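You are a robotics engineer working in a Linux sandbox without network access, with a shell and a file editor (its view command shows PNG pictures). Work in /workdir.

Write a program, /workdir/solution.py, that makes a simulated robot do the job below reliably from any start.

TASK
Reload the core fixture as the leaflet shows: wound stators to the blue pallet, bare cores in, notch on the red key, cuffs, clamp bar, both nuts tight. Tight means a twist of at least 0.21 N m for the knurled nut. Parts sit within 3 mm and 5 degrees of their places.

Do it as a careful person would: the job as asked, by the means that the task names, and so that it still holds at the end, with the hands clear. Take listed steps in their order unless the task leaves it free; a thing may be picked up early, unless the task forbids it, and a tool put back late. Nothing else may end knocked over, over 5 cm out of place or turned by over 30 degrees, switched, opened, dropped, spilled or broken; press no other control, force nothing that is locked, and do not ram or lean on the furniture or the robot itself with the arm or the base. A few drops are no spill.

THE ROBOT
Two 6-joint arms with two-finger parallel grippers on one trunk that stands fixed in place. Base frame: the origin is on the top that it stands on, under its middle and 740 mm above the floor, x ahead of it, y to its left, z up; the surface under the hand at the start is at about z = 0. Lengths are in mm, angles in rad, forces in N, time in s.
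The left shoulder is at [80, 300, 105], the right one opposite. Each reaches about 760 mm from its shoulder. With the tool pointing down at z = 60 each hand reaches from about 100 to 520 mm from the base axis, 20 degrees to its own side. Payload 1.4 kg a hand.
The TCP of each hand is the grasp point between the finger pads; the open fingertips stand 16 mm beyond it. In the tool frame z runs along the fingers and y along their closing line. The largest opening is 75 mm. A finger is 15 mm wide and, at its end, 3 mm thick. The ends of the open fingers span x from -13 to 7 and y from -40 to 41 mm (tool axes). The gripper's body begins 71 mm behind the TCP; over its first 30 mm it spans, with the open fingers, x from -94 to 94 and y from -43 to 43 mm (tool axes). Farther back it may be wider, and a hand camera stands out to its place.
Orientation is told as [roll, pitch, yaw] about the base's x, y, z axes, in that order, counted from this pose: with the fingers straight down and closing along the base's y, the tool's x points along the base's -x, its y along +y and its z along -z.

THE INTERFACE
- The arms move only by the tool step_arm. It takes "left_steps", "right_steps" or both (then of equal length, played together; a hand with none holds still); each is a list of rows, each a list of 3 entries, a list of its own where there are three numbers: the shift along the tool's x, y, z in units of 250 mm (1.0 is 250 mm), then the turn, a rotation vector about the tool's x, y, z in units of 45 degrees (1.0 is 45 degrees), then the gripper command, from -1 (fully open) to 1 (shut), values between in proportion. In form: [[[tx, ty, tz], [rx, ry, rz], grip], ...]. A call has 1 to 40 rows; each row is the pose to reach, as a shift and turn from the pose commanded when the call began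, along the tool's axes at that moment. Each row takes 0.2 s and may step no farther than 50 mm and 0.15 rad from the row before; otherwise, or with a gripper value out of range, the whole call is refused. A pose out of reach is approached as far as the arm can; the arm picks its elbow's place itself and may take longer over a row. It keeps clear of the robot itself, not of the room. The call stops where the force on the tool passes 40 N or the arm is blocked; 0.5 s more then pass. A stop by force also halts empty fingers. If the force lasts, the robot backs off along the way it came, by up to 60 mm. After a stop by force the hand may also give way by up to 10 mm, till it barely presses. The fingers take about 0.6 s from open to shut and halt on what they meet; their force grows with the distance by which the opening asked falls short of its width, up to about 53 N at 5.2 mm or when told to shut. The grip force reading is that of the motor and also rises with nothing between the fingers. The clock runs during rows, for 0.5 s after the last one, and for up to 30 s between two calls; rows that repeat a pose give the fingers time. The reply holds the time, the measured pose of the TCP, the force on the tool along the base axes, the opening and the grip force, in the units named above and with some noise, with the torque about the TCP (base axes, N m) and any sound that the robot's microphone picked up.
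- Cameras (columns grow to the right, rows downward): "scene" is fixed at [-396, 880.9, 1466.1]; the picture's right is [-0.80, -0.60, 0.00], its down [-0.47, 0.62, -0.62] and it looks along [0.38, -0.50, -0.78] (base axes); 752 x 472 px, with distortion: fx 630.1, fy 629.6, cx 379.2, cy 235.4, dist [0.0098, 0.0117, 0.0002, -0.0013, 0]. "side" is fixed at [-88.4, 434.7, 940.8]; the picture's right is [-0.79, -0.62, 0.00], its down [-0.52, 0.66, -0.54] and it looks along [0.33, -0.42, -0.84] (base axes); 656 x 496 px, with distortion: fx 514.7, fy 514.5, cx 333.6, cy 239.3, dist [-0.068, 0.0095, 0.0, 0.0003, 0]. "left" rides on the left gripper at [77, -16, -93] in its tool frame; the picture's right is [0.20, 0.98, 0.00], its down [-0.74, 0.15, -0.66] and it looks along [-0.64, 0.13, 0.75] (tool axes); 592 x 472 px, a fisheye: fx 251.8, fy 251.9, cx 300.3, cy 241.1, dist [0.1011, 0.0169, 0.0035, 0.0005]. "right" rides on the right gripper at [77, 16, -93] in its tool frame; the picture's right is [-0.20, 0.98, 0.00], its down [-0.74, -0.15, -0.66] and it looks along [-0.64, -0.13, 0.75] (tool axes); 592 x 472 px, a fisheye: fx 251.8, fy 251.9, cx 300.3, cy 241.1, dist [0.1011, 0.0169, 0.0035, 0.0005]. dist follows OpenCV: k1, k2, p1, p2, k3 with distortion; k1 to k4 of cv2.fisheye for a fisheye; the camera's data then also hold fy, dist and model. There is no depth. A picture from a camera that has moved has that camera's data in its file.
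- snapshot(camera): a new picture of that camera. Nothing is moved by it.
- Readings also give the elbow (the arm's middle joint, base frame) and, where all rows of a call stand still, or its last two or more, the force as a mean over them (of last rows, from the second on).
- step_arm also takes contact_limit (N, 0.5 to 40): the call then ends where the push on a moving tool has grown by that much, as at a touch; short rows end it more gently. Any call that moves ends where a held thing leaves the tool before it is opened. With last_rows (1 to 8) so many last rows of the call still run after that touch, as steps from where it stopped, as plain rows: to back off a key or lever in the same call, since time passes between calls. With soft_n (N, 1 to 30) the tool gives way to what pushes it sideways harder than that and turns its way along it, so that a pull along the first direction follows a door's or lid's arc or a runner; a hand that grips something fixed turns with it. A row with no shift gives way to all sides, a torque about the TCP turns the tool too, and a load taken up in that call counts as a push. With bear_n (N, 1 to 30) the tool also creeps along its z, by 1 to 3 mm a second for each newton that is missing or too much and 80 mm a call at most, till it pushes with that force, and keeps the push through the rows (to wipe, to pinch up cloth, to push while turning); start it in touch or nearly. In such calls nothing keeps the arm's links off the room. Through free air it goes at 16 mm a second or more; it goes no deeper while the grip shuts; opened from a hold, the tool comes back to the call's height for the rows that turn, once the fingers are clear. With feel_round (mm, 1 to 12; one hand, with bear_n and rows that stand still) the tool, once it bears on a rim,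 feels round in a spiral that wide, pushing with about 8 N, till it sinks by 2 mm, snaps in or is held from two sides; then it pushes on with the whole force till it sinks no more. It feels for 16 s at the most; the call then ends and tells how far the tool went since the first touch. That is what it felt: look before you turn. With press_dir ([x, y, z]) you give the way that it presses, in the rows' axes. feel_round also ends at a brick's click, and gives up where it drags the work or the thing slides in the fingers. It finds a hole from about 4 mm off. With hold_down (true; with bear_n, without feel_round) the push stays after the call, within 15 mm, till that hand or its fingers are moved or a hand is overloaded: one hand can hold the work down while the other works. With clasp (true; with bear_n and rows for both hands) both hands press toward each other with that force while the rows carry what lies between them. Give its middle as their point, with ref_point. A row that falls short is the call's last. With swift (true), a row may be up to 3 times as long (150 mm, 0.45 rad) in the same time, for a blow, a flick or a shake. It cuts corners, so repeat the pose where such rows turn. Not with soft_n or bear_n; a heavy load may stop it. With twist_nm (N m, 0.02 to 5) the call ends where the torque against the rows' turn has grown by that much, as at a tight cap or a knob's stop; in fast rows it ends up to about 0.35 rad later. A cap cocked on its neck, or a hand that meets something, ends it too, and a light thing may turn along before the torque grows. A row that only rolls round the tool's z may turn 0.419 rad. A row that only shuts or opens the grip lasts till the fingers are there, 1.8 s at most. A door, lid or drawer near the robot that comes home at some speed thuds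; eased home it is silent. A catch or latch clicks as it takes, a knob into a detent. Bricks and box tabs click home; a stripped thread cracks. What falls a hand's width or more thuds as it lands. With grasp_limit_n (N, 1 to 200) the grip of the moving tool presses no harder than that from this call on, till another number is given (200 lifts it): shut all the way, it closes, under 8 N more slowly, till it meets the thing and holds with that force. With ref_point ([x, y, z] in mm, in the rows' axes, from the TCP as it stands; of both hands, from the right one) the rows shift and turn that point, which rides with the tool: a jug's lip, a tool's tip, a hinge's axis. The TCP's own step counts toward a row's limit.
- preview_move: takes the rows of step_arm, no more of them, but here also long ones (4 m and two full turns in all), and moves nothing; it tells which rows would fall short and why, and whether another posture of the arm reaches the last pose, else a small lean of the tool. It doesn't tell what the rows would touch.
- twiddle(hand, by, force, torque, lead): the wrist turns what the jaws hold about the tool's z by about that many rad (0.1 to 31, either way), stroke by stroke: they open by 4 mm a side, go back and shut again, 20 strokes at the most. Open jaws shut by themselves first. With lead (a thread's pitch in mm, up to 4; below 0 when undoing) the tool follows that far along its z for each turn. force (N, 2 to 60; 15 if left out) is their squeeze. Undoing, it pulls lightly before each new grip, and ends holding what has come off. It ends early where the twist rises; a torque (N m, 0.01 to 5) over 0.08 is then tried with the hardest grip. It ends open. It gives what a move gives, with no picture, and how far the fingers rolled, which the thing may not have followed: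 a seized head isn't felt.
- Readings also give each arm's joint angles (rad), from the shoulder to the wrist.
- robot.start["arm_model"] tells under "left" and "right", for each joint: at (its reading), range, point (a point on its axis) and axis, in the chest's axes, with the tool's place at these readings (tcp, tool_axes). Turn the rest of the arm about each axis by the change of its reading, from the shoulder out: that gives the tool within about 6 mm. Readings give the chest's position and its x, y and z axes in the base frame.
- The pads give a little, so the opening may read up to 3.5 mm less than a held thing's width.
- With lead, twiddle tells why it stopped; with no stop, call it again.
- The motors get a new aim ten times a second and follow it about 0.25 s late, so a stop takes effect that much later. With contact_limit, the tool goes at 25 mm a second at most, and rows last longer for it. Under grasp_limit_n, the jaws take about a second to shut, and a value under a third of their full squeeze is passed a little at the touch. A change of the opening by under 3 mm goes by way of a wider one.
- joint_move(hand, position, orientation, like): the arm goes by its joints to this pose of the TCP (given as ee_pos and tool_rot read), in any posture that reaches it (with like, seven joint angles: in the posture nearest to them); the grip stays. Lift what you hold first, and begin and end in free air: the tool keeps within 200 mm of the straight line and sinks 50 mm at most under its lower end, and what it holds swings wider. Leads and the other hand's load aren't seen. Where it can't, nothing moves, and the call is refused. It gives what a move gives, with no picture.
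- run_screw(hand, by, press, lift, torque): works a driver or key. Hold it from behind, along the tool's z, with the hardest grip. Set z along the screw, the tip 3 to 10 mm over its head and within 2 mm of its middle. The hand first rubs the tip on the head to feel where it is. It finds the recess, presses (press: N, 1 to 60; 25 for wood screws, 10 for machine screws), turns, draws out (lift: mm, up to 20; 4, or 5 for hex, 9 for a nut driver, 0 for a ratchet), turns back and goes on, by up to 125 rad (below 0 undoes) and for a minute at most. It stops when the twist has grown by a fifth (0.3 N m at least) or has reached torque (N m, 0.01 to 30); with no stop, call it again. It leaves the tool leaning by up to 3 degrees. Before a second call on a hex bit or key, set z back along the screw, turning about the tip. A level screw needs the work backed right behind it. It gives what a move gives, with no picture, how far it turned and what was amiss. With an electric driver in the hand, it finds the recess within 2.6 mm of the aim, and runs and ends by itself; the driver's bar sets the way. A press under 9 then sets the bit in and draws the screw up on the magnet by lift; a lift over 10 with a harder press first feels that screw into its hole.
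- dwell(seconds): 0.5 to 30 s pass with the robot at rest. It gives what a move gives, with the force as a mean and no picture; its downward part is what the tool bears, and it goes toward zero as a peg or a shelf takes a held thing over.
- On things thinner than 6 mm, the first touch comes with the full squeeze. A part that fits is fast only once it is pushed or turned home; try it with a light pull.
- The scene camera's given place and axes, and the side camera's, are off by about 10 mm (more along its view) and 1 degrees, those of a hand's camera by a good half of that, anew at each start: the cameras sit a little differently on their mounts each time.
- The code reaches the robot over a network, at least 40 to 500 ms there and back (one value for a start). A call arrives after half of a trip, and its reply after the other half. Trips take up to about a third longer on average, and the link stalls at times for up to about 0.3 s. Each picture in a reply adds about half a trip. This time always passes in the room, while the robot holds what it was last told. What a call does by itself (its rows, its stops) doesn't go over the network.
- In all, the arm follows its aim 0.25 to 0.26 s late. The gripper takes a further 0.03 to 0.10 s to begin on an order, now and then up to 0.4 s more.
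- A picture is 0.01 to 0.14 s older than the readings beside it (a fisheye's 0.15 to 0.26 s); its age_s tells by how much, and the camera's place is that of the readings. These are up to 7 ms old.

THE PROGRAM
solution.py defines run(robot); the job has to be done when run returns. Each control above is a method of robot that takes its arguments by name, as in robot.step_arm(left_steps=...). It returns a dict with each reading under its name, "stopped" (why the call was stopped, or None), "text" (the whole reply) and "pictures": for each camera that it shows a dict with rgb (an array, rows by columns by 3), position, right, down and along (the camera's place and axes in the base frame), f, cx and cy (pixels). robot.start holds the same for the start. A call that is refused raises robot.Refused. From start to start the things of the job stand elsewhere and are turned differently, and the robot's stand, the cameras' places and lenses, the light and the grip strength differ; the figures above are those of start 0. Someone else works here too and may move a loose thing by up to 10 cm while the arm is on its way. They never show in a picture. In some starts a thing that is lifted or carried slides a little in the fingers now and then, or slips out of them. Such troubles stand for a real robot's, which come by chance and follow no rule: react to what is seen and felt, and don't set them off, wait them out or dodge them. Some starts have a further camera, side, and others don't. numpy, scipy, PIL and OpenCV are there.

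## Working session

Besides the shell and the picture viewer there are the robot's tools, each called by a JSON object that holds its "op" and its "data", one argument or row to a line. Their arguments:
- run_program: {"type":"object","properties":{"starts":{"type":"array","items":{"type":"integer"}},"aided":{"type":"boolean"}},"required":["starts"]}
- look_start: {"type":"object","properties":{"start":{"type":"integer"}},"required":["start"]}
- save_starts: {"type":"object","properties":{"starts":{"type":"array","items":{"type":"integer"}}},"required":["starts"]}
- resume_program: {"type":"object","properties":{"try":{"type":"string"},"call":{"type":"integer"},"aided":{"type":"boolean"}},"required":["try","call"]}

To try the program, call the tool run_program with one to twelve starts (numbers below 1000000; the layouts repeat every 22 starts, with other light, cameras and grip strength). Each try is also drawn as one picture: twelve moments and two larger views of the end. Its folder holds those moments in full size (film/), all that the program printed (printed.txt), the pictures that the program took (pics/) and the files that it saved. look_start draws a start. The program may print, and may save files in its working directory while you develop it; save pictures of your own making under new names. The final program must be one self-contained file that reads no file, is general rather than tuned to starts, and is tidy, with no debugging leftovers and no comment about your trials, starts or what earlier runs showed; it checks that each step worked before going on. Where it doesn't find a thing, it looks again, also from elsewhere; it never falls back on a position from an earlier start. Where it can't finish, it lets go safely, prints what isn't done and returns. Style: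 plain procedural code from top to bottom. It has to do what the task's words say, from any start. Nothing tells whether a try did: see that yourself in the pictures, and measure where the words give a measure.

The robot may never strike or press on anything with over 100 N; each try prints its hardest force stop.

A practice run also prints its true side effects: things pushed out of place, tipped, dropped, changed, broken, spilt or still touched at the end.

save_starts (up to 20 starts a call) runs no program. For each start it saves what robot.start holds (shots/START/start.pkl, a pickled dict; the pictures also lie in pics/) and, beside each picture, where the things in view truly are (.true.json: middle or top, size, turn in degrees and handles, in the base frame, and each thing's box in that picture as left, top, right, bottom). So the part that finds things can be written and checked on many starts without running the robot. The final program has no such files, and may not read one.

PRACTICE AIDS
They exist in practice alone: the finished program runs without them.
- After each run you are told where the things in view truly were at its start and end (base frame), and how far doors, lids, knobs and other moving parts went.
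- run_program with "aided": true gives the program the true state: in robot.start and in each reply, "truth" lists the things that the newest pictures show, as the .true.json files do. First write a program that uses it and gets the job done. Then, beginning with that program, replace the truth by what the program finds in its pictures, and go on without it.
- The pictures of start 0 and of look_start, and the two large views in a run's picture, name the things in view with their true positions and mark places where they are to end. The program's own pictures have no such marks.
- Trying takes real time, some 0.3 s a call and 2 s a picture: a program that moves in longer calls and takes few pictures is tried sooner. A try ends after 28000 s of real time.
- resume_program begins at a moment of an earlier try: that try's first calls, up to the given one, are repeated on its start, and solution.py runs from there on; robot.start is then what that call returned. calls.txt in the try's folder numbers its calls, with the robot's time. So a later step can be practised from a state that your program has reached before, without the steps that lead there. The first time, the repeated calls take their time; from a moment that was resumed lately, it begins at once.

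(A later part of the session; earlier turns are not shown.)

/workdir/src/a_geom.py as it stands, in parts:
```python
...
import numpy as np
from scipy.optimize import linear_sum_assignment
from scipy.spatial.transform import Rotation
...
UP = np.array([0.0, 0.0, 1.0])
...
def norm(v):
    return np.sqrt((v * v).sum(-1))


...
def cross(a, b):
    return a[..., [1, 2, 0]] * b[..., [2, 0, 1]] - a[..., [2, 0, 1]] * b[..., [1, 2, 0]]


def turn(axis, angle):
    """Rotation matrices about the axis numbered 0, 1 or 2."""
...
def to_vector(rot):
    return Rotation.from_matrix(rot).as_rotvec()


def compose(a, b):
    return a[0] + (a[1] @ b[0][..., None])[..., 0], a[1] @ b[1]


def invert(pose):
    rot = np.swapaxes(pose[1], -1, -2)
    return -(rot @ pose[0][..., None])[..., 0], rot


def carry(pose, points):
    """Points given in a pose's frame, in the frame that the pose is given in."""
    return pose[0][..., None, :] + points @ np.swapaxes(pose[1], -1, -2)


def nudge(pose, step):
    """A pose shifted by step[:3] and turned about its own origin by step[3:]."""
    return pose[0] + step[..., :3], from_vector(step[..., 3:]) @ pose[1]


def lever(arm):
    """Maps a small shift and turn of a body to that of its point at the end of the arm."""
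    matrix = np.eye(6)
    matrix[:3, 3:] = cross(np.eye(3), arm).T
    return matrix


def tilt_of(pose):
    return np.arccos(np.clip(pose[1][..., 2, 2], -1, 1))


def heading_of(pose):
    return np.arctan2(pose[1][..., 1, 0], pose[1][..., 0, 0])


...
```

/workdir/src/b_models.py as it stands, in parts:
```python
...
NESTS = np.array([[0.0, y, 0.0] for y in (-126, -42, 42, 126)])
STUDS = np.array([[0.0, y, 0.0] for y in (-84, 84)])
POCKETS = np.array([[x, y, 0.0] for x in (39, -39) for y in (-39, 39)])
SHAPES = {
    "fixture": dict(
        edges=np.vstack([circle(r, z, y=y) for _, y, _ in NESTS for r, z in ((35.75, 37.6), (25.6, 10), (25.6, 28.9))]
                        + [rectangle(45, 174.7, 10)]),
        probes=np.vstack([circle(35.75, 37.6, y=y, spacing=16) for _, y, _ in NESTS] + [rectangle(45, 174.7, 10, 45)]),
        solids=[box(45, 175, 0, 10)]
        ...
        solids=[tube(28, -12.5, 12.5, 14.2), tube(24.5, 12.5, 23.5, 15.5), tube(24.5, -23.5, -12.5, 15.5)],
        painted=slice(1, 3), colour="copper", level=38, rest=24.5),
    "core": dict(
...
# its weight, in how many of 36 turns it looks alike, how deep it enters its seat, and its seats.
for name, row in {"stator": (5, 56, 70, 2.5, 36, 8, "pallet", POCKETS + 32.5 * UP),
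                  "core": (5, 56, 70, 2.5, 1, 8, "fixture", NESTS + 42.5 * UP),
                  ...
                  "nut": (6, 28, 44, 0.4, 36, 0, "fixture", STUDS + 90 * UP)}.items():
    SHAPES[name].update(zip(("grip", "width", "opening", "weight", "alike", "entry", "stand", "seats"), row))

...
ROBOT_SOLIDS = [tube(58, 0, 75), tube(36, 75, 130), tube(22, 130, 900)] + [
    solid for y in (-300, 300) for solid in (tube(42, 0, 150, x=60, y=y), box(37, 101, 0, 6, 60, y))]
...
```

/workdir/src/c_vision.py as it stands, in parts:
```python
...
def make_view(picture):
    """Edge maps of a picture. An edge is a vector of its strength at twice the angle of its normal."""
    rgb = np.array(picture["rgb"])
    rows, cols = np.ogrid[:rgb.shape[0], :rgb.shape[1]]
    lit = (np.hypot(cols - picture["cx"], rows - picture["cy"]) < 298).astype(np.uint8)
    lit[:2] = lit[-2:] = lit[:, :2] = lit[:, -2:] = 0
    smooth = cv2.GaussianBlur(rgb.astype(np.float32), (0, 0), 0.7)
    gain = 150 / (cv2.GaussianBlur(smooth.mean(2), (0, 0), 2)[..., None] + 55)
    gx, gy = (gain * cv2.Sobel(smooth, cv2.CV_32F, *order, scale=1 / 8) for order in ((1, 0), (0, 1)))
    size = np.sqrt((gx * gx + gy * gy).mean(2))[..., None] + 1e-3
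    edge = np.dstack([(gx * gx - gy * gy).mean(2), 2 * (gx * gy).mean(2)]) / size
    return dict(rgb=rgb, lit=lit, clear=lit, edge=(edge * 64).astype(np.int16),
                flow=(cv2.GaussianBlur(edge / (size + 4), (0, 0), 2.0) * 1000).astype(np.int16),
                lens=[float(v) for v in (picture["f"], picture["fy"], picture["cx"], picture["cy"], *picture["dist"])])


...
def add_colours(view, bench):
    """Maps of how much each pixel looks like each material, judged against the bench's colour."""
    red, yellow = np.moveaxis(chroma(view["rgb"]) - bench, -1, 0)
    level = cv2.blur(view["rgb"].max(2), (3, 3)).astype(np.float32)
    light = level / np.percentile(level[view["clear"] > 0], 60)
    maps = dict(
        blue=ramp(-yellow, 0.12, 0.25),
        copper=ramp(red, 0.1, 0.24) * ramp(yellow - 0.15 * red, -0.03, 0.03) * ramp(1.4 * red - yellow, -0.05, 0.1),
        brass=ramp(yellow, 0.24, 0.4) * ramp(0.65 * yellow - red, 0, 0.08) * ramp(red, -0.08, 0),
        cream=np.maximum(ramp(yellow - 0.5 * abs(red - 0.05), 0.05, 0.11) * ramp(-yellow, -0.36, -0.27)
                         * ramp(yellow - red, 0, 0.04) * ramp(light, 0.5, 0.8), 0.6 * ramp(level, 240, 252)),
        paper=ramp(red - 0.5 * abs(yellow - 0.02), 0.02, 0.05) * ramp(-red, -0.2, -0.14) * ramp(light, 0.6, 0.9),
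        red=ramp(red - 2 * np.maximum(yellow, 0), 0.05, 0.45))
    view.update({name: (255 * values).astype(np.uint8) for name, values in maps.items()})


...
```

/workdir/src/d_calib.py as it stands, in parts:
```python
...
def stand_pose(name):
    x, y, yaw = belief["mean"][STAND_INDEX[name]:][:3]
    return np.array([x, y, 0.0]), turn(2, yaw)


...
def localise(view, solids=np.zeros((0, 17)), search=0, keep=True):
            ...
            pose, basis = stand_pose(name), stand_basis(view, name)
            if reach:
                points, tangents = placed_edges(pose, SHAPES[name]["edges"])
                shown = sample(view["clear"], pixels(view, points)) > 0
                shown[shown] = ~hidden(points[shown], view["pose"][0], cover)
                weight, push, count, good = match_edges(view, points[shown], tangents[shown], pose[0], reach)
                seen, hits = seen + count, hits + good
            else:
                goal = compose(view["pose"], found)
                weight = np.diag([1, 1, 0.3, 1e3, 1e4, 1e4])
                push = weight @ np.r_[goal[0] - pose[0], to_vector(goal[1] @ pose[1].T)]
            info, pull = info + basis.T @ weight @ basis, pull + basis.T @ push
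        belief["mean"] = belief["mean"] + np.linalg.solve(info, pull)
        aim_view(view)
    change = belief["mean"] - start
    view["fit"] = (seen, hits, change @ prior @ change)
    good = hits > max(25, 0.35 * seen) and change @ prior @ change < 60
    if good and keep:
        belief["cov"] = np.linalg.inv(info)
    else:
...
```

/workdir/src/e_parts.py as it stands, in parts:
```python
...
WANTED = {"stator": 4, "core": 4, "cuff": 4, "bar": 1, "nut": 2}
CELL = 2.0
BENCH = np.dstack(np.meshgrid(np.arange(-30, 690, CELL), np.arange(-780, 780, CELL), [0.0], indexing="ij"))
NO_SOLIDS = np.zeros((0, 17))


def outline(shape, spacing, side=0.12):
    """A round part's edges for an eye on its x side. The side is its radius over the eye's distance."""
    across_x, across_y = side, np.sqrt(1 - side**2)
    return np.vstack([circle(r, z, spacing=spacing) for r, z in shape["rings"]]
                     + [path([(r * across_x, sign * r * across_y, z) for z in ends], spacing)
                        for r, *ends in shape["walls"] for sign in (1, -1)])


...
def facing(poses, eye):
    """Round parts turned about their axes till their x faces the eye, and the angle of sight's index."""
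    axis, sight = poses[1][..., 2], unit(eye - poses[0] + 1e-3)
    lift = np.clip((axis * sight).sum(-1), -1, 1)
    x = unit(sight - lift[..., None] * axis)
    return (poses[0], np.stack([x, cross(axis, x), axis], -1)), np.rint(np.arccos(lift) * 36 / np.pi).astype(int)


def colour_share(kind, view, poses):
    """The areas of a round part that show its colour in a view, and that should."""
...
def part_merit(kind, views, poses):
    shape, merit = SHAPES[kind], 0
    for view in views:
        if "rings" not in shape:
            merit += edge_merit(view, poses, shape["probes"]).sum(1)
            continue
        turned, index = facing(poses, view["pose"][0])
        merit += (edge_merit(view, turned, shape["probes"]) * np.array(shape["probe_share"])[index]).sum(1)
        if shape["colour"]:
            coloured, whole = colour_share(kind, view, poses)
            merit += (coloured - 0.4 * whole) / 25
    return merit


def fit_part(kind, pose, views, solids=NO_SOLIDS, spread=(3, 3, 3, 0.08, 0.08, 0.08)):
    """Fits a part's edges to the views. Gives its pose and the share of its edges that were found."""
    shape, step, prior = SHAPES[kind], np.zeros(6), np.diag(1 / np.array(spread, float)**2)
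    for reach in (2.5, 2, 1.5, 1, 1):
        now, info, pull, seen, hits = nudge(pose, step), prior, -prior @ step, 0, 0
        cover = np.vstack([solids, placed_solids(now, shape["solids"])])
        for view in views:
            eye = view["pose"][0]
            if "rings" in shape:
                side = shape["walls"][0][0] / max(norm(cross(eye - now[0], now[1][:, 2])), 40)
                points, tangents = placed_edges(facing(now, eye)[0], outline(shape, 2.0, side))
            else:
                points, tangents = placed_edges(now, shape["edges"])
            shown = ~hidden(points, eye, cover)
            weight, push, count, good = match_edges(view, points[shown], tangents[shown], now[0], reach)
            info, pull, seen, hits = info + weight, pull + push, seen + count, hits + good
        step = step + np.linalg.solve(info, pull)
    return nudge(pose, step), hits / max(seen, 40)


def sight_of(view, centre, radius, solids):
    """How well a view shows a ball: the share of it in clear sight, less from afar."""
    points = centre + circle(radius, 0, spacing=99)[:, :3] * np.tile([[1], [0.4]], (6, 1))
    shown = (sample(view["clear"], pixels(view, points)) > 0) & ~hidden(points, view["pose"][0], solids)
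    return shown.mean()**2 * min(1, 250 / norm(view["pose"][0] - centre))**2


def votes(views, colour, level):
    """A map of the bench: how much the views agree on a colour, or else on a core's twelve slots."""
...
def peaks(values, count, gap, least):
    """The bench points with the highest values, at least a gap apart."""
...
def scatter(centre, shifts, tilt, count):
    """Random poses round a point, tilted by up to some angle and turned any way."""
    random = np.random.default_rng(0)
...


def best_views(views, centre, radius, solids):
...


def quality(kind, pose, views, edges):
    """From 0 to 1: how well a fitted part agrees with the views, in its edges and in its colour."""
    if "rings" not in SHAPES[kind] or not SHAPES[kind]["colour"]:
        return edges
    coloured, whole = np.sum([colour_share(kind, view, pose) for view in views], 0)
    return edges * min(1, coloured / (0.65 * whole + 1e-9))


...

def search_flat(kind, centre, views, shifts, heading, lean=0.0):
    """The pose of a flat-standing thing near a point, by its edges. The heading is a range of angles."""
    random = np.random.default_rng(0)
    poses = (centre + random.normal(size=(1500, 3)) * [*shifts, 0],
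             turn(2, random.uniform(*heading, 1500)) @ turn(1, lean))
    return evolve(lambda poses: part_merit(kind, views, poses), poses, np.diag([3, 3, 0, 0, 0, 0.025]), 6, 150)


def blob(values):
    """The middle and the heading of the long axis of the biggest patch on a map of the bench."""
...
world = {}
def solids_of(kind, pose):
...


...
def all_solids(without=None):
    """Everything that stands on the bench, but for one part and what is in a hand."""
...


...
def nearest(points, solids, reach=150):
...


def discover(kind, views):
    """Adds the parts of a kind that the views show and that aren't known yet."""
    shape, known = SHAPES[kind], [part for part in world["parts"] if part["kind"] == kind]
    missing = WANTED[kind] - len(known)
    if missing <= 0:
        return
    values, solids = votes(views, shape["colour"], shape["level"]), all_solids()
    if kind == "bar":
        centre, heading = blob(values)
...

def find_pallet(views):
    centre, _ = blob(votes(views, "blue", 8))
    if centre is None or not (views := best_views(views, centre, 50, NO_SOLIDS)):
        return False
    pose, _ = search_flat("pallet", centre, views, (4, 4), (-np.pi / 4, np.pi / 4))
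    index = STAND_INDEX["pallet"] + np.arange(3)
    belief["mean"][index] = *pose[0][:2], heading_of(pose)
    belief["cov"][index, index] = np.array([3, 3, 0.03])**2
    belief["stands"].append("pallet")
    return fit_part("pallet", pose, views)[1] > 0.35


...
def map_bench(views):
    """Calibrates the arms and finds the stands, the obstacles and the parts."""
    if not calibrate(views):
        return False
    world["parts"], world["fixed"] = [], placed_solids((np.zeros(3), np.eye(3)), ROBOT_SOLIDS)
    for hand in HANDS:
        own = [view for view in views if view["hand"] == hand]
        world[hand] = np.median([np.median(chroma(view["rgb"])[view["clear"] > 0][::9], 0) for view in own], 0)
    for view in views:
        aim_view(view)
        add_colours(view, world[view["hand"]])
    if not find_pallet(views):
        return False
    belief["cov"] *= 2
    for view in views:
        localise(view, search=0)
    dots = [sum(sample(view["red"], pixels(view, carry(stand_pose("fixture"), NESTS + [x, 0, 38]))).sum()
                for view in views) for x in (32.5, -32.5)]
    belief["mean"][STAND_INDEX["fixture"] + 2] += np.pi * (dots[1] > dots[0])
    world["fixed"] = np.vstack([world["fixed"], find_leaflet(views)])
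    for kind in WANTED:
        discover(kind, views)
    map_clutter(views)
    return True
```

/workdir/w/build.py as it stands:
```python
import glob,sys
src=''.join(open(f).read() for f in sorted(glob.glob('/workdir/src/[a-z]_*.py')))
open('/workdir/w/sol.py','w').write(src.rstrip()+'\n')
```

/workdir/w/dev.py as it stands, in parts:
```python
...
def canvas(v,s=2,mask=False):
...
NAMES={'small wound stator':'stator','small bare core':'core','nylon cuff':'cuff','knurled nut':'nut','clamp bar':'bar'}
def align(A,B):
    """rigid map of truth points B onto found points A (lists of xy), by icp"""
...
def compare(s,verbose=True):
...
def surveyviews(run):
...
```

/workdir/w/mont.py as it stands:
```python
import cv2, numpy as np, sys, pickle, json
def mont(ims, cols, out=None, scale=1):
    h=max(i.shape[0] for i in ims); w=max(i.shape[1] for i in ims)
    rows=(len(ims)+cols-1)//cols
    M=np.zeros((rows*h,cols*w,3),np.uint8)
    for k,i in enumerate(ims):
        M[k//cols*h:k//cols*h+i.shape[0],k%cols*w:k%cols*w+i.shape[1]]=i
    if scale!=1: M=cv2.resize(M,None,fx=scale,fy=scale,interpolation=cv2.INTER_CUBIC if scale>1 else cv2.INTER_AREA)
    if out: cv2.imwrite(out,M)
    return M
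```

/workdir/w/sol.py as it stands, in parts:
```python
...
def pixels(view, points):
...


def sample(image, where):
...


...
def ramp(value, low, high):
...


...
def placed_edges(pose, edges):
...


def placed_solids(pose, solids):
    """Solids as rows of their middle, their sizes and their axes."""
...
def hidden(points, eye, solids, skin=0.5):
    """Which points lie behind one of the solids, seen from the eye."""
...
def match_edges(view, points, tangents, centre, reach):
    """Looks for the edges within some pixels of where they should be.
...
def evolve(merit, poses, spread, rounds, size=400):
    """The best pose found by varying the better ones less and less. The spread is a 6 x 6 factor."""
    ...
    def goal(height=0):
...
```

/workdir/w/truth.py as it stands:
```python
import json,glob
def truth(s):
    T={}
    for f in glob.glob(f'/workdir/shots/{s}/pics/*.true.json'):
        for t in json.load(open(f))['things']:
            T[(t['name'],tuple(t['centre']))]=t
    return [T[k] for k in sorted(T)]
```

```bash
cd /workdir; python - <<'E'
def sub(p,a,b,n=1):
    s=open(p).read(); assert s.count(a)>=1,(p,a); open(p,'w').write(s.replace(a,b) if n==0 else s.replace(a,b,n))
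def between(p,a,b,new):
    s=open(p).read(); i=s.index(a); j=s.index(b,i) if b else len(s); open(p,'w').write(s[:i]+new+s[j:])
p='src/e_parts.py'
sub(p,"merit += (coloured - 0.4 * whole) / 25","merit += np.maximum(coloured - 0.4 * whole, 0.2 * (coloured - 0.4 * whole)) / 25")
between(p,"def fit_part(","def sight_of(",'''def fit_part(kind, pose, views, solids=NO_SOLIDS, spread=(3, 3, 3, 0.08, 0.08, 0.08), start=None):
    """Fits a part that is thought to be at a pose to the views. Gives its pose and the share of its edges found."""
    shape, prior = SHAPES[kind], np.diag(1 / np.array(spread, float)**2)
    step = difference(start or pose, pose)
    for reach in (2.5, 2, 1.5, 1, 1):
        now, info, pull, seen, hits = nudge(pose, step), prior, -prior @ step, 0, 0
        cover = np.vstack([solids, placed_solids(now, shape["solids"])])
        for view in views:
            eye = view["pose"][0]
            if "rings" in shape:
                side = shape["walls"][0][0] / max(norm(cross(eye - now[0], now[1][:, 2])), 40)
                points, tangents = placed_edges(facing(now, eye)[0], outline(shape, 2.0, side))
            else:
                points, tangents = placed_edges(now, shape["edges"])
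            shown = ~hidden(points, eye, cover)
            weight, push, count, good = match_edges(view, points[shown], tangents[shown], now[0], reach)
            info, pull, seen, hits = info + 0.3 * weight, pull + 0.3 * push, seen + count, hits + good
        step = step + np.linalg.solve(info, pull)
    return nudge(pose, step), hits / max(seen, 40)


''')
between(p,"def quality(","def search_flat(",'''def polar_levels(view, pose, radii, height):
    """Log colours on rings round a part's axis, at each 2.5 degrees, and whether they are in clear sight."""
    points = turn(2, ANGLES)[:, None, :, 0] * radii[:, None] + height * UP
    spots = pixels(view, carry(pose, points))
    return np.log(sample(view["rgb"], spots) + 8), sample(view["clear"], spots)


def red_mark(pose, views):
    """The angle round a core at which its red tooth is, and how clearly that shows."""
    redness = 0
    for view in views:
        levels, clear = polar_levels(view, pose, np.array([19.5, 21, 22.5, 24, 25]), 12.5)
        red = (levels @ [1, -0.5, -0.5]).mean(1)
        redness += clear.min(1) * (red - np.median(red)) / len(views)
    near = (redness.argmax() + np.arange(-4, 5)) % len(ANGLES)
    weights = np.maximum(redness[near] - 0.3 * redness.max(), 0)
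    return np.angle((weights * np.exp(1j * ANGLES[near])).sum()), redness.max()


def lead_marks(pose, view):
    """How clearly the arc of coloured leads shows on the upper end of a stator."""
    levels, clear = polar_levels(view, pose, np.arange(15.5, 24, 0.5), 23.5)
    green = levels @ [-1, 2, -1]
    return median_filter((green[:, 4:] - green[:, :-4]) * clear[:, 2:-2], (25, 1), mode="wrap").max()


def quality(kind, pose, views, edges, least=0.0):
    """From 0 to 1: how well a fitted part agrees with the views. Missing colour lowers it, down to a least share."""
    if kind == "bar":
        return edges
    if kind == "core":
        return edges * (0.6 + 0.4 * ramp(red_mark(pose, views)[1], 0.04, 0.12))
    coloured, whole = np.sum([colour_share(kind, view, pose) for view in views], 0)
    return edges * np.clip(coloured / (0.65 * whole + 1e-9), least, 1)


def headed(kind, pose, views, before):
    """A pose turned about its axis: a core's so that x is at its notch, another round part's as it was before."""
    if kind == "core":
        return pose[0], pose[1] @ turn(2, red_mark(pose, views)[0])
    return pose if kind == "bar" else (pose[0], pose[1] @ turn(2, heading_of(compose(invert(pose), before))))


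def levelled(kind, pose, score, views, solids, least):
    """The part standing level on the bench, if that fits the views about as well as its pose does."""
    rest = SHAPES[kind]["rest"]
    if tilt_of(pose) > 0.4 or pose[0][2] > rest + 9:
        return pose, score
    level = np.r_[pose[0][:2], rest + 0.5], turn(2, heading_of(pose))
    start, _ = evolve(lambda poses: part_merit(kind, views, poses),
                      nudge(level, np.random.default_rng(0).normal(size=(200, 6)) * [3, 3, 1.5, 0, 0, 0]),
                      np.diag([1, 1, 0.5, 0, 0, 0]), 3, 60)
    level, edges = fit_part(kind, level, views, solids, (9, 9, 1.5, 0.004, 0.004, 0.05), start)
    fit = quality(kind, level, views, edges, least)
    return (level, max(score, fit)) if fit > score - 0.06 else (pose, score)


def search_part(kind, centre, views, solids, shifts=(4, 4, 5)):
    """The pose of a round part near a point, and how well it fits."""
    shape = SHAPES[kind]
    views = best_views(views, centre, shape["solids"][0][6], solids)
    if not views:
        return None, 0

    def merit(poses):
        return part_merit(kind, views, poses) - len(views) * np.maximum(shape["rest"] - 2 - poses[0][:, 2], 0)

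    poses = scatter(centre, shifts, {"stator": 1.6, "core": 0.3}.get(kind, 0.7), 1000)
    pose, _ = evolve(merit, poses, np.diag([2.5, 2.5, 3, 0.15, 0.15, 0.15]), 8, 200)
    pose, edges = fit_part(kind, pose, views, solids)
    pose, score = levelled(kind, pose, quality(kind, pose, views, edges), views, solids, 0)
    return headed(kind, pose, views, pose), score


def track_part(kind, pose, views, solids, spread):
    """The pose of a part near where it is thought to be, and how well it fits."""
    spread = np.array(spread, float)

    def merit(poses):
        return part_merit(kind, views, poses) - 0.4 * ((difference(poses, pose) / spread)**2).sum(1)

    steps = np.random.default_rng(0).normal(size=(600, 6)) * spread
    start, _ = evolve(merit, nudge(pose, steps), np.diag(spread / 2), 6, 150)
    found, edges = fit_part(kind, pose, views, solids, spread, start)
    return headed(kind, found, views, pose), quality(kind, found, views, edges, 0.6)


''')
sub(p,'NO_SOLIDS = np.zeros((0, 17))\n','NO_SOLIDS = np.zeros((0, 17))\nANGLES = np.radians(np.arange(0, 360, 2.5))\n')
between(p,"def discover(","def find_pallet(",'''def parts_of(kind):
    return [part for part in world["parts"] if part["kind"] == kind]


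def doubt(point):
    """How much better than usual a find has to fit: far from the fixture, or where one has proved false."""
    aside = abs(point[1] - stand_pose("fixture")[0][1])
    return 0.25 * ramp(aside, 480, 520) + 0.12 * sum(norm(point - ghost) < 20 for ghost in world["ghosts"])


def find_bar(views, solids):
    centre, heading = blob(votes(views, "brass", SHAPES["bar"]["level"]))
    if centre is None or not (views := best_views(views, centre, 60, solids)):
        return None, 0
    pose, _ = search_flat("bar", centre, views, (12, 12), heading - np.pi / 2 + np.array([-0.08, 0.08]))
    return fit_part("bar", pose, views, solids, (3, 3, 1, 0.01, 0.01, 0.03))


def find_round_parts(kind, views, solids):
    shape, radius = SHAPES[kind], SHAPES[kind]["solids"][0][6]
    values = votes(views, shape["colour"], shape["level"])
    if shape["colour"]:
        taken = np.vstack([world["fixed"]] + [solids_of(part["kind"], part["pose"]) for part in world["parts"]
                                              if SHAPES[part["kind"]]["colour"] == shape["colour"]])
        values[values > 0.05] *= nearest(BENCH[values > 0.05] + 5 * UP, taken) > 5
        values = cv2.GaussianBlur(values, (0, 0), 0.6 * radius / CELL)
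    centres = peaks(values, WANTED[kind] + 3, 1.6 * radius, 0.14 if shape["colour"] else 0.4)
    return [search_part(kind, centre + (shape["rest"] + 4) * UP, views, solids) for centre in centres
            if all(norm((centre - part["pose"][0])[:2]) > 1.3 * radius for part in parts_of(kind))]


def discover(kind, views):
    """Adds the parts of a kind that the views show and that aren't known yet."""
    found = [find_bar(views, all_solids())] if kind == "bar" else find_round_parts(kind, views, all_solids())
    ranked = sorted([(score - doubt(pose[0]), pose) for pose, score in found if pose], key=lambda item: -item[0])
    for score, pose in ranked:
        apart = all(norm(pose[0] - part["pose"][0]) > 0.65 * SHAPES[kind]["width"] for part in parts_of(kind))
        if score > 0.36 and apart and len(parts_of(kind)) < WANTED[kind]:
            world["parts"].append(dict(kind=kind, pose=pose, score=score, seat=None, hand=None, misses=0, sure=False))


''')
sub(p,'''    world["parts"], world["fixed"] = [], placed_solids((np.zeros(3), np.eye(3)), ROBOT_SOLIDS)''','''    world.update(parts=[], ghosts=[], fixed=placed_solids((np.zeros(3), np.eye(3)), ROBOT_SOLIDS))''')
p='src/a_geom.py'
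sub(p,"from scipy.optimize","from scipy.ndimage import median_filter\nfrom scipy.optimize")
sub(p,"def lever(",'''def difference(pose, base):
    """The step that nudges the base to the pose."""
    return np.concatenate([pose[0] - base[0], to_vector(pose[1] @ base[1].T)], -1)


def lever(''')
sub('src/d_calib.py',"""                goal = compose(view["pose"], found)
                weight = np.diag([1, 1, 0.3, 1e3, 1e4, 1e4])
                push = weight @ np.r_[goal[0] - pose[0], to_vector(goal[1] @ pose[1].T)]
""","""                weight = np.diag([1, 1, 0.3, 1e3, 1e4, 1e4])
                push = weight @ difference(compose(view["pose"], found), pose)
""")
p='src/b_models.py'
between(p,'for name, row in {"stator"','    SHAPES[name].update','''for name, row in {"stator": (5, 56, 70, 2.5, 36, 9, "pallet", POCKETS + 34.2 * UP),
                  "core": (5, 56, 70, 2.5, 1, 7, "fixture", NESTS + 42.8 * UP),
                  "cuff": (6.5, 52, 66, 0.2, 36, 6, "fixture", NESTS + 56.8 * UP),
                  "bar": (20, 22, 42, 2.0, 2, 16, "fixture", np.array([66 * UP])),
                  "nut": (6, 28, 44, 0.4, 36, 0, "fixture", STUDS + 91 * UP)}.items():
''')
sub(p,'rest=24.5','rest=24')
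E
cd w; cat > t24.py <<'E'
from dev import *
ims=[]
for run in sys.argv[1:] or ['007_start%d'%s for s in (112,115,117,118,124,125,126,129)]+['012_start0','012_start21']:
    s=int(run.split('start')[1]); V=surveyviews(run); t0=time.time(); ok=map_bench(V)
    print(s,ok,'%.1fs'%(time.time()-t0),compare(s),flush=True); print('   min scores',{k:round(min([p['score'] for p in parts_of(k)]+[9]),2) for k in WANTED})
    if ok: pickle.dump((belief,world),open(f'map{s}.pkl','wb'))
E
python t24.py
```

```text
112 True 27.8s nut s0.49 e[1, -2, 0] dt26 dy0; core s0.41 e[2, 3, -4] dt0 dy1; core s0.62 e[-1, -1, -5] dt0 dy0
   min scores {'stator': np.float64(0.51), 'core': np.float64(0.41), 'cuff': np.float64(0.62), 'bar': np.float64(0.77), 'nut': np.float64(0.49)}
115 True 20.1s core s0.57 e[0, 1, -4] dt0 dy0
   min scores {'stator': np.float64(0.46), 'core': np.float64(0.48), 'cuff': np.float64(0.74), 'bar': np.float64(0.85), 'nut': np.float64(0.66)}
117 True 21.9s nut s0.42 e[0, 0, 2] dt0 dy0; cuff s0.51 e[-3, 1, 1] dt0 dy0; core s0.44 e[1, -1, 0] dt0 dy-1; MISS stator [444.0, -577.0, 28.0]
   min scores {'stator': np.float64(0.5), 'core': np.float64(0.44), 'cuff': np.float64(0.51), 'bar': np.float64(0.83), 'nut': np.float64(0.42)}
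118 True 20.4s MISS nut [358.0, 155.0, 12.0]; MISS cuff [320.0, -44.0, 9.0]
   min scores {'stator': np.float64(0.54), 'core': np.float64(0.55), 'cuff': np.float64(0.75), 'bar': np.float64(0.7), 'nut': np.float64(0.66)}
124 True 18.3s stator s0.52 e[0, 1, 3] dt-2 dy0; stator s0.43 e[2, -4, -4] dt0 dy0
   min scores {'stator': np.float64(0.43), 'core': np.float64(0.52), 'cuff': np.float64(0.7), 'bar': np.float64(0.83), 'nut': np.float64(0.48)}
125 True 19.7s MISS nut [408.0, -235.0, 11.0]
   min scores {'stator': np.float64(0.54), 'core': np.float64(0.51), 'cuff': np.float64(0.68), 'bar': np.float64(0.7), 'nut': np.float64(0.75)}
126 True 17.5s MISS nut [181.0, -56.0, 9.0]; MISS nut [377.0, -345.0, 9.0]; core s0.49 e[-1, -2, -2] dt0 dy0
   min scores {'stator': np.float64(0.53), 'core': np.float64(0.49), 'cuff': np.float64(0.75), 'bar': np.float64(0.84), 'nut': 9}
129 True 23.3s stator s0.43 e[0, 1, 0] dt0 dy0
   min scores {'stator': np.float64(0.43), 'core': np.float64(0.51), 'cuff': np.float64(0.71), 'bar': np.float64(0.88), 'nut': np.float64(0.62)}
0 True 22.7s core s0.55 e[1, 0, -4] dt0 dy0; core s0.50 e[-1, 0, -4] dt0 dy0; stator s0.45 e[0, 0, 1] dt0 dy0
   min scores {'stator': np.float64(0.45), 'core': np.float64(0.5), 'cuff': np.float64(0.63), 'bar': np.float64(0.87), 'nut': np.float64(0.67)}
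21 True 20.3s MISS core [526.0, 127.0, 13.0]; MISS stator [402.0, -496.0, 25.0]
   min scores {'stator': np.float64(0.51), 'core': np.float64(0.49), 'cuff': np.float64(0.67), 'bar': np.float64(0.89), 'nut': np.float64(0.52)}
```

```bash
cd /workdir/w; cat > t25.py <<'E'
from dev import *
ims=[]
for run,kind,pts in (('007_start126','nut',[(181,-56,9),(377,-345,9)]),('007_start125','nut',[(408,-235,11)]),('007_start118','nut',[(358,155,12)]),('012_start21','core',[(526,127,13)]),('012_start21','stator',[(402,-496,25)])):
    s=int(run.split('start')[1]); V=surveyviews(run); map_bench(V)
    T=[t for t in truth(s%22) if t['name'] in NAMES]; M=align([p['pose'][0] for p in world['parts']],[t['centre'] for t in T])
    val=votes(V,SHAPES[kind]['colour'],SHAPES[kind]['level'])
    for c in pts:
        c=carry(M,np.array([c],float))[0]; pose,sc=search_part(kind,c+4*UP,V,all_solids()); B=best_views(V,c,SHAPES[kind]['solids'][0][6],all_solids())
        i,j=((c-BENCH[0,0])[:2]/CELL).astype(int)
        print(run,c,'vote %.2f'%val[i-4:i+5,j-4:j+5].max(),'score %.2f'%sc,pose and pose[0],pose and [np.round(np.divide(*colour_share(kind,v,pose)),2) for v in B if SHAPES[kind]['colour']],pose and fit_part(kind,pose,B,all_solids())[1],len(B))
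        row=[]
        for v in (B+B+B+B)[:4]:
            x,y=np.clip(pixels(v,c),30,[562,442]).astype(int); im=canvas(v,4)
            row.append(im[(y-30)*4:(y+30)*4,(x-30)*4:(x+30)*4])
        ims+=row
mont(ims,8,'a.png')
E
python t25.py
```

```text
007_start126 [190.7 -50.1   9. ] vote 0.86 score 0.32 [191.4 -49.5   9.3] [np.float64(0.04), np.float64(0.0), np.float64(0.84), np.float64(0.86)] 0.7829059263065784 4
007_start126 [ 396.  -332.6    9. ] vote 0.15 score 0.00 None None None 0
007_start125 [ 400.7 -241.5   11. ] vote 0.99 score 0.36 [ 402.3 -241.3   13.5] [np.float64(0.63), np.float64(0.74), np.float64(0.78), np.float64(0.47)] 0.38596432371294004 4
007_start118 [350.  158.9  12. ] vote 1.00 score 0.35 [350.7 157.6  11.5] [np.float64(0.7), np.float64(0.71), np.float64(0.87), np.float64(0.77)] 0.32918750972652905 4
012_start21 [525.8 124.2  13. ] vote 0.54 score 0.42 [523.9 126.7  13.8] [] 0.4341056939014098 4
012_start21 [ 393.6 -497.1   25. ] vote 0.43 score 0.28 [ 394.1 -497.4   24.6] [np.float64(0.74), np.float64(0.72), np.float64(0.77), np.float64(0.8)] 0.28019225509969814 4
```

View /workdir/w/a.png

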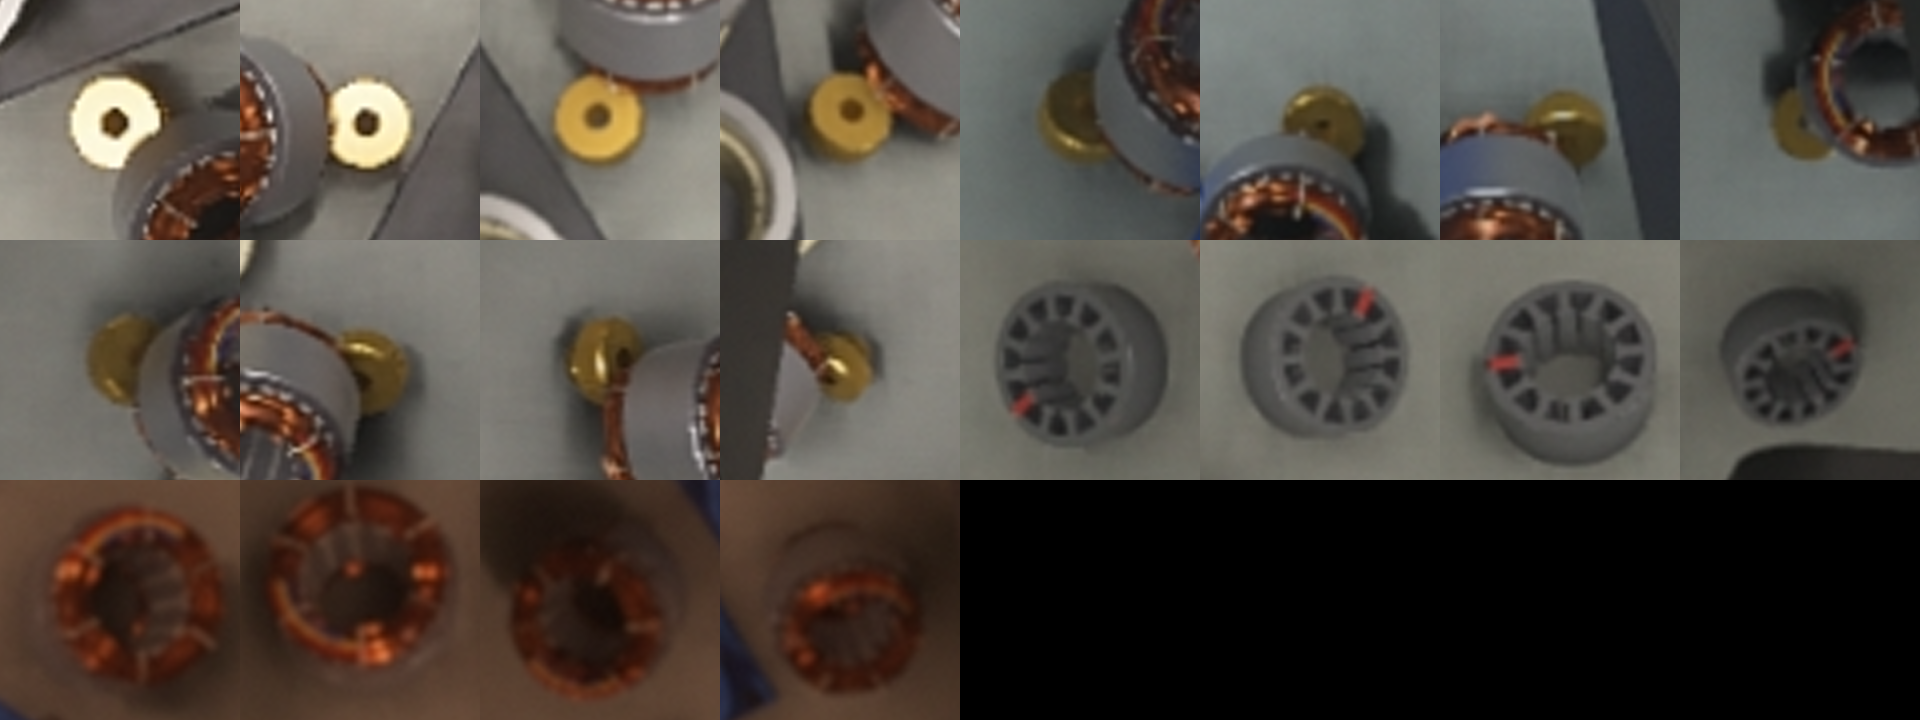

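```bash
cd /workdir; cat > w/ed.py <<'E'
def sub(p,a,b,n=1):
    p='/workdir/src/'+p if '/' not in p else p
    s=open(p).read(); assert s.count(a)>=1,(p,a); open(p,'w').write(s.replace(a,b) if n==0 else s.replace(a,b,n))
def between(p,a,b,new):
    p='/workdir/src/'+p if '/' not in p else p
    s=open(p).read(); i=s.index(a); j=s.index(b,i) if b else len(s); open(p,'w').write(s[:i]+new+s[j:])
E
cd w; python - <<'E'
from ed import *
sub('c_vision.py',"[..., None] + 55)","[..., None] + 0.3 * smooth.mean() + 15)")
sub('c_vision.py','''        brass=ramp(yellow, 0.24, 0.4) * ramp(0.65 * yellow - red, 0, 0.08) * ramp(red, -0.08, 0),''','''        brass=np.maximum(ramp(yellow, 0.24, 0.4) * ramp(0.65 * yellow - red, 0, 0.08) * ramp(red, -0.08, 0), 0.45 * glare),''')
sub('c_vision.py',"0.6 * ramp(level, 240, 252)),","0.6 * glare),")
sub('c_vision.py','''    light = level / np.percentile(level[view["clear"] > 0], 60)
''','''    light, glare = level / np.percentile(level[view["clear"] > 0], 60), ramp(level, 240, 252)
''')
between('c_vision.py','        paper=','        red=','')
E
cat > t24.py <<'E'
from dev import *
f=sol.find_round_parts; cand={}
def g(kind,*a):
    r=f(kind,*a); cand[kind]=r; return r
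sol.find_round_parts=g
for run in sys.argv[1:] or ['007_start%d'%s for s in (112,115,117,118,124,125,126,129)]+['012_start0','012_start21']:
    s=int(run.split('start')[1]); V=surveyviews(run); t0=time.time(); ok=map_bench(V)
    print(s,ok,'%.1fs'%(time.time()-t0),compare(s),flush=True)
    T=[t for t in truth(s%22) if t['name'] in NAMES]; M=align([p['pose'][0] for p in world['parts']],[t['centre'] for t in T]); o=''
    for k,r in cand.items():
        C=carry(M,np.array([t['centre'] for t in T if NAMES[t['name']]==k],float)); r=[(sc-doubt(p[0]),norm(C-p[0]).min()<32,p[0]) for p,sc in r if p]
        fp=max([(a,tuple(c.round().astype(int).tolist())) for a,b,c in r if not b]+[(0,0)]); o+=' %s true %.2f false %.2f %s|'%(k,min([a for a,b,c in r if b]+[9]),fp[0],fp[1] if fp[0]>.25 else '')
    print('    ',o)
    if ok: pickle.dump((belief,world),open(f'map{s}.pkl','wb'))
E
python build.py; python t24.py 007_start112 007_start115 007_start117 007_start118 007_start124 > /tmp/o1 & python t24.py 007_start125 007_start126 007_start129 012_start0 012_start21 > /tmp/o2; wait; cat /tmp/o1 /tmp/o2
```

```text
112 True 19.1s nut s0.52 e[1, -2, 1] dt27 dy0; core s0.41 e[1, 3, -4] dt0 dy1; core s0.62 e[-1, -1, -5] dt0 dy0; stator s0.38 e[-1, 6, 0] dt-14 dy0
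      stator true 0.23 false 0.00 | core true 0.41 false 0.05 | cuff true 0.19 false 0.03 | nut true 0.52 false 0.00 |
115 True 18.9s core s0.58 e[0, 1, -4] dt0 dy0
      stator true 0.18 false 0.00 | core true 0.48 false 0.00 | cuff true 0.19 false 0.06 | nut true 0.66 false 0.20 |
117 True 20.4s nut s0.40 e[0, 0, 1] dt0 dy0; cuff s0.50 e[-3, 1, 1] dt0 dy0; MISS stator [444.0, -577.0, 28.0]
      stator true 0.11 false 0.11 | core true 0.45 false 0.16 | cuff true 0.07 false 0.04 | nut true 0.40 false 0.00 |
118 True 20.7s nut s0.38 e[3, -2, -2] dt34 dy0; MISS cuff [320.0, -44.0, 9.0]
      stator true 0.57 false 0.12 | core true 0.56 false 0.00 | cuff true 0.13 false 0.05 | nut true 0.38 false 0.21 |
124 True 22.0s nut s0.40 e[3, 2, -3] dt28 dy0; stator s0.45 e[-1, -2, 0] dt2 dy0
      stator true 0.45 false 0.00 | core true 0.52 false 0.00 | cuff true 0.71 false 0.12 | nut true 0.40 false 0.00 |
125 True 18.3s nut s0.37 e[1, 0, 2] dt56 dy0
      stator true 0.42 false 0.00 | core true 0.52 false 0.25 | cuff true 0.45 false 0.00 | nut true 0.37 false 0.28 (249, 695, 7)|
126 True 18.7s MISS nut [377.0, -345.0, 9.0]; core s0.49 e[-1, -2, -2] dt0 dy0
      stator true 0.54 false 0.00 | core true 0.49 false 0.22 | cuff true 0.75 false 0.00 | nut true 0.48 false 0.00 |
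129 True 20.5s 
      stator true 0.45 false 0.00 | core true 0.52 false 0.00 | cuff true 0.73 false 0.05 | nut true 0.65 false 0.17 |
0 True 21.8s core s0.55 e[1, 0, -4] dt0 dy0; core s0.50 e[-1, 0, -4] dt0 dy0
      stator true 0.46 false 0.00 | core true 0.50 false 0.00 | cuff true 0.64 false 0.08 | nut true 0.66 false 0.00 |
21 True 22.1s core s0.46 e[1, -2, 2] dt0 dy0; core s0.57 e[1, 0, -3] dt0 dy0; MISS core [526.0, 127.0, 13.0]; MISS stator [402.0, -496.0, 25.0]
      stator true 0.31 false 0.00 | core true 0.46 false 0.01 | cuff true 0.71 false 0.12 | nut true 0.53 false 0.00 |
```

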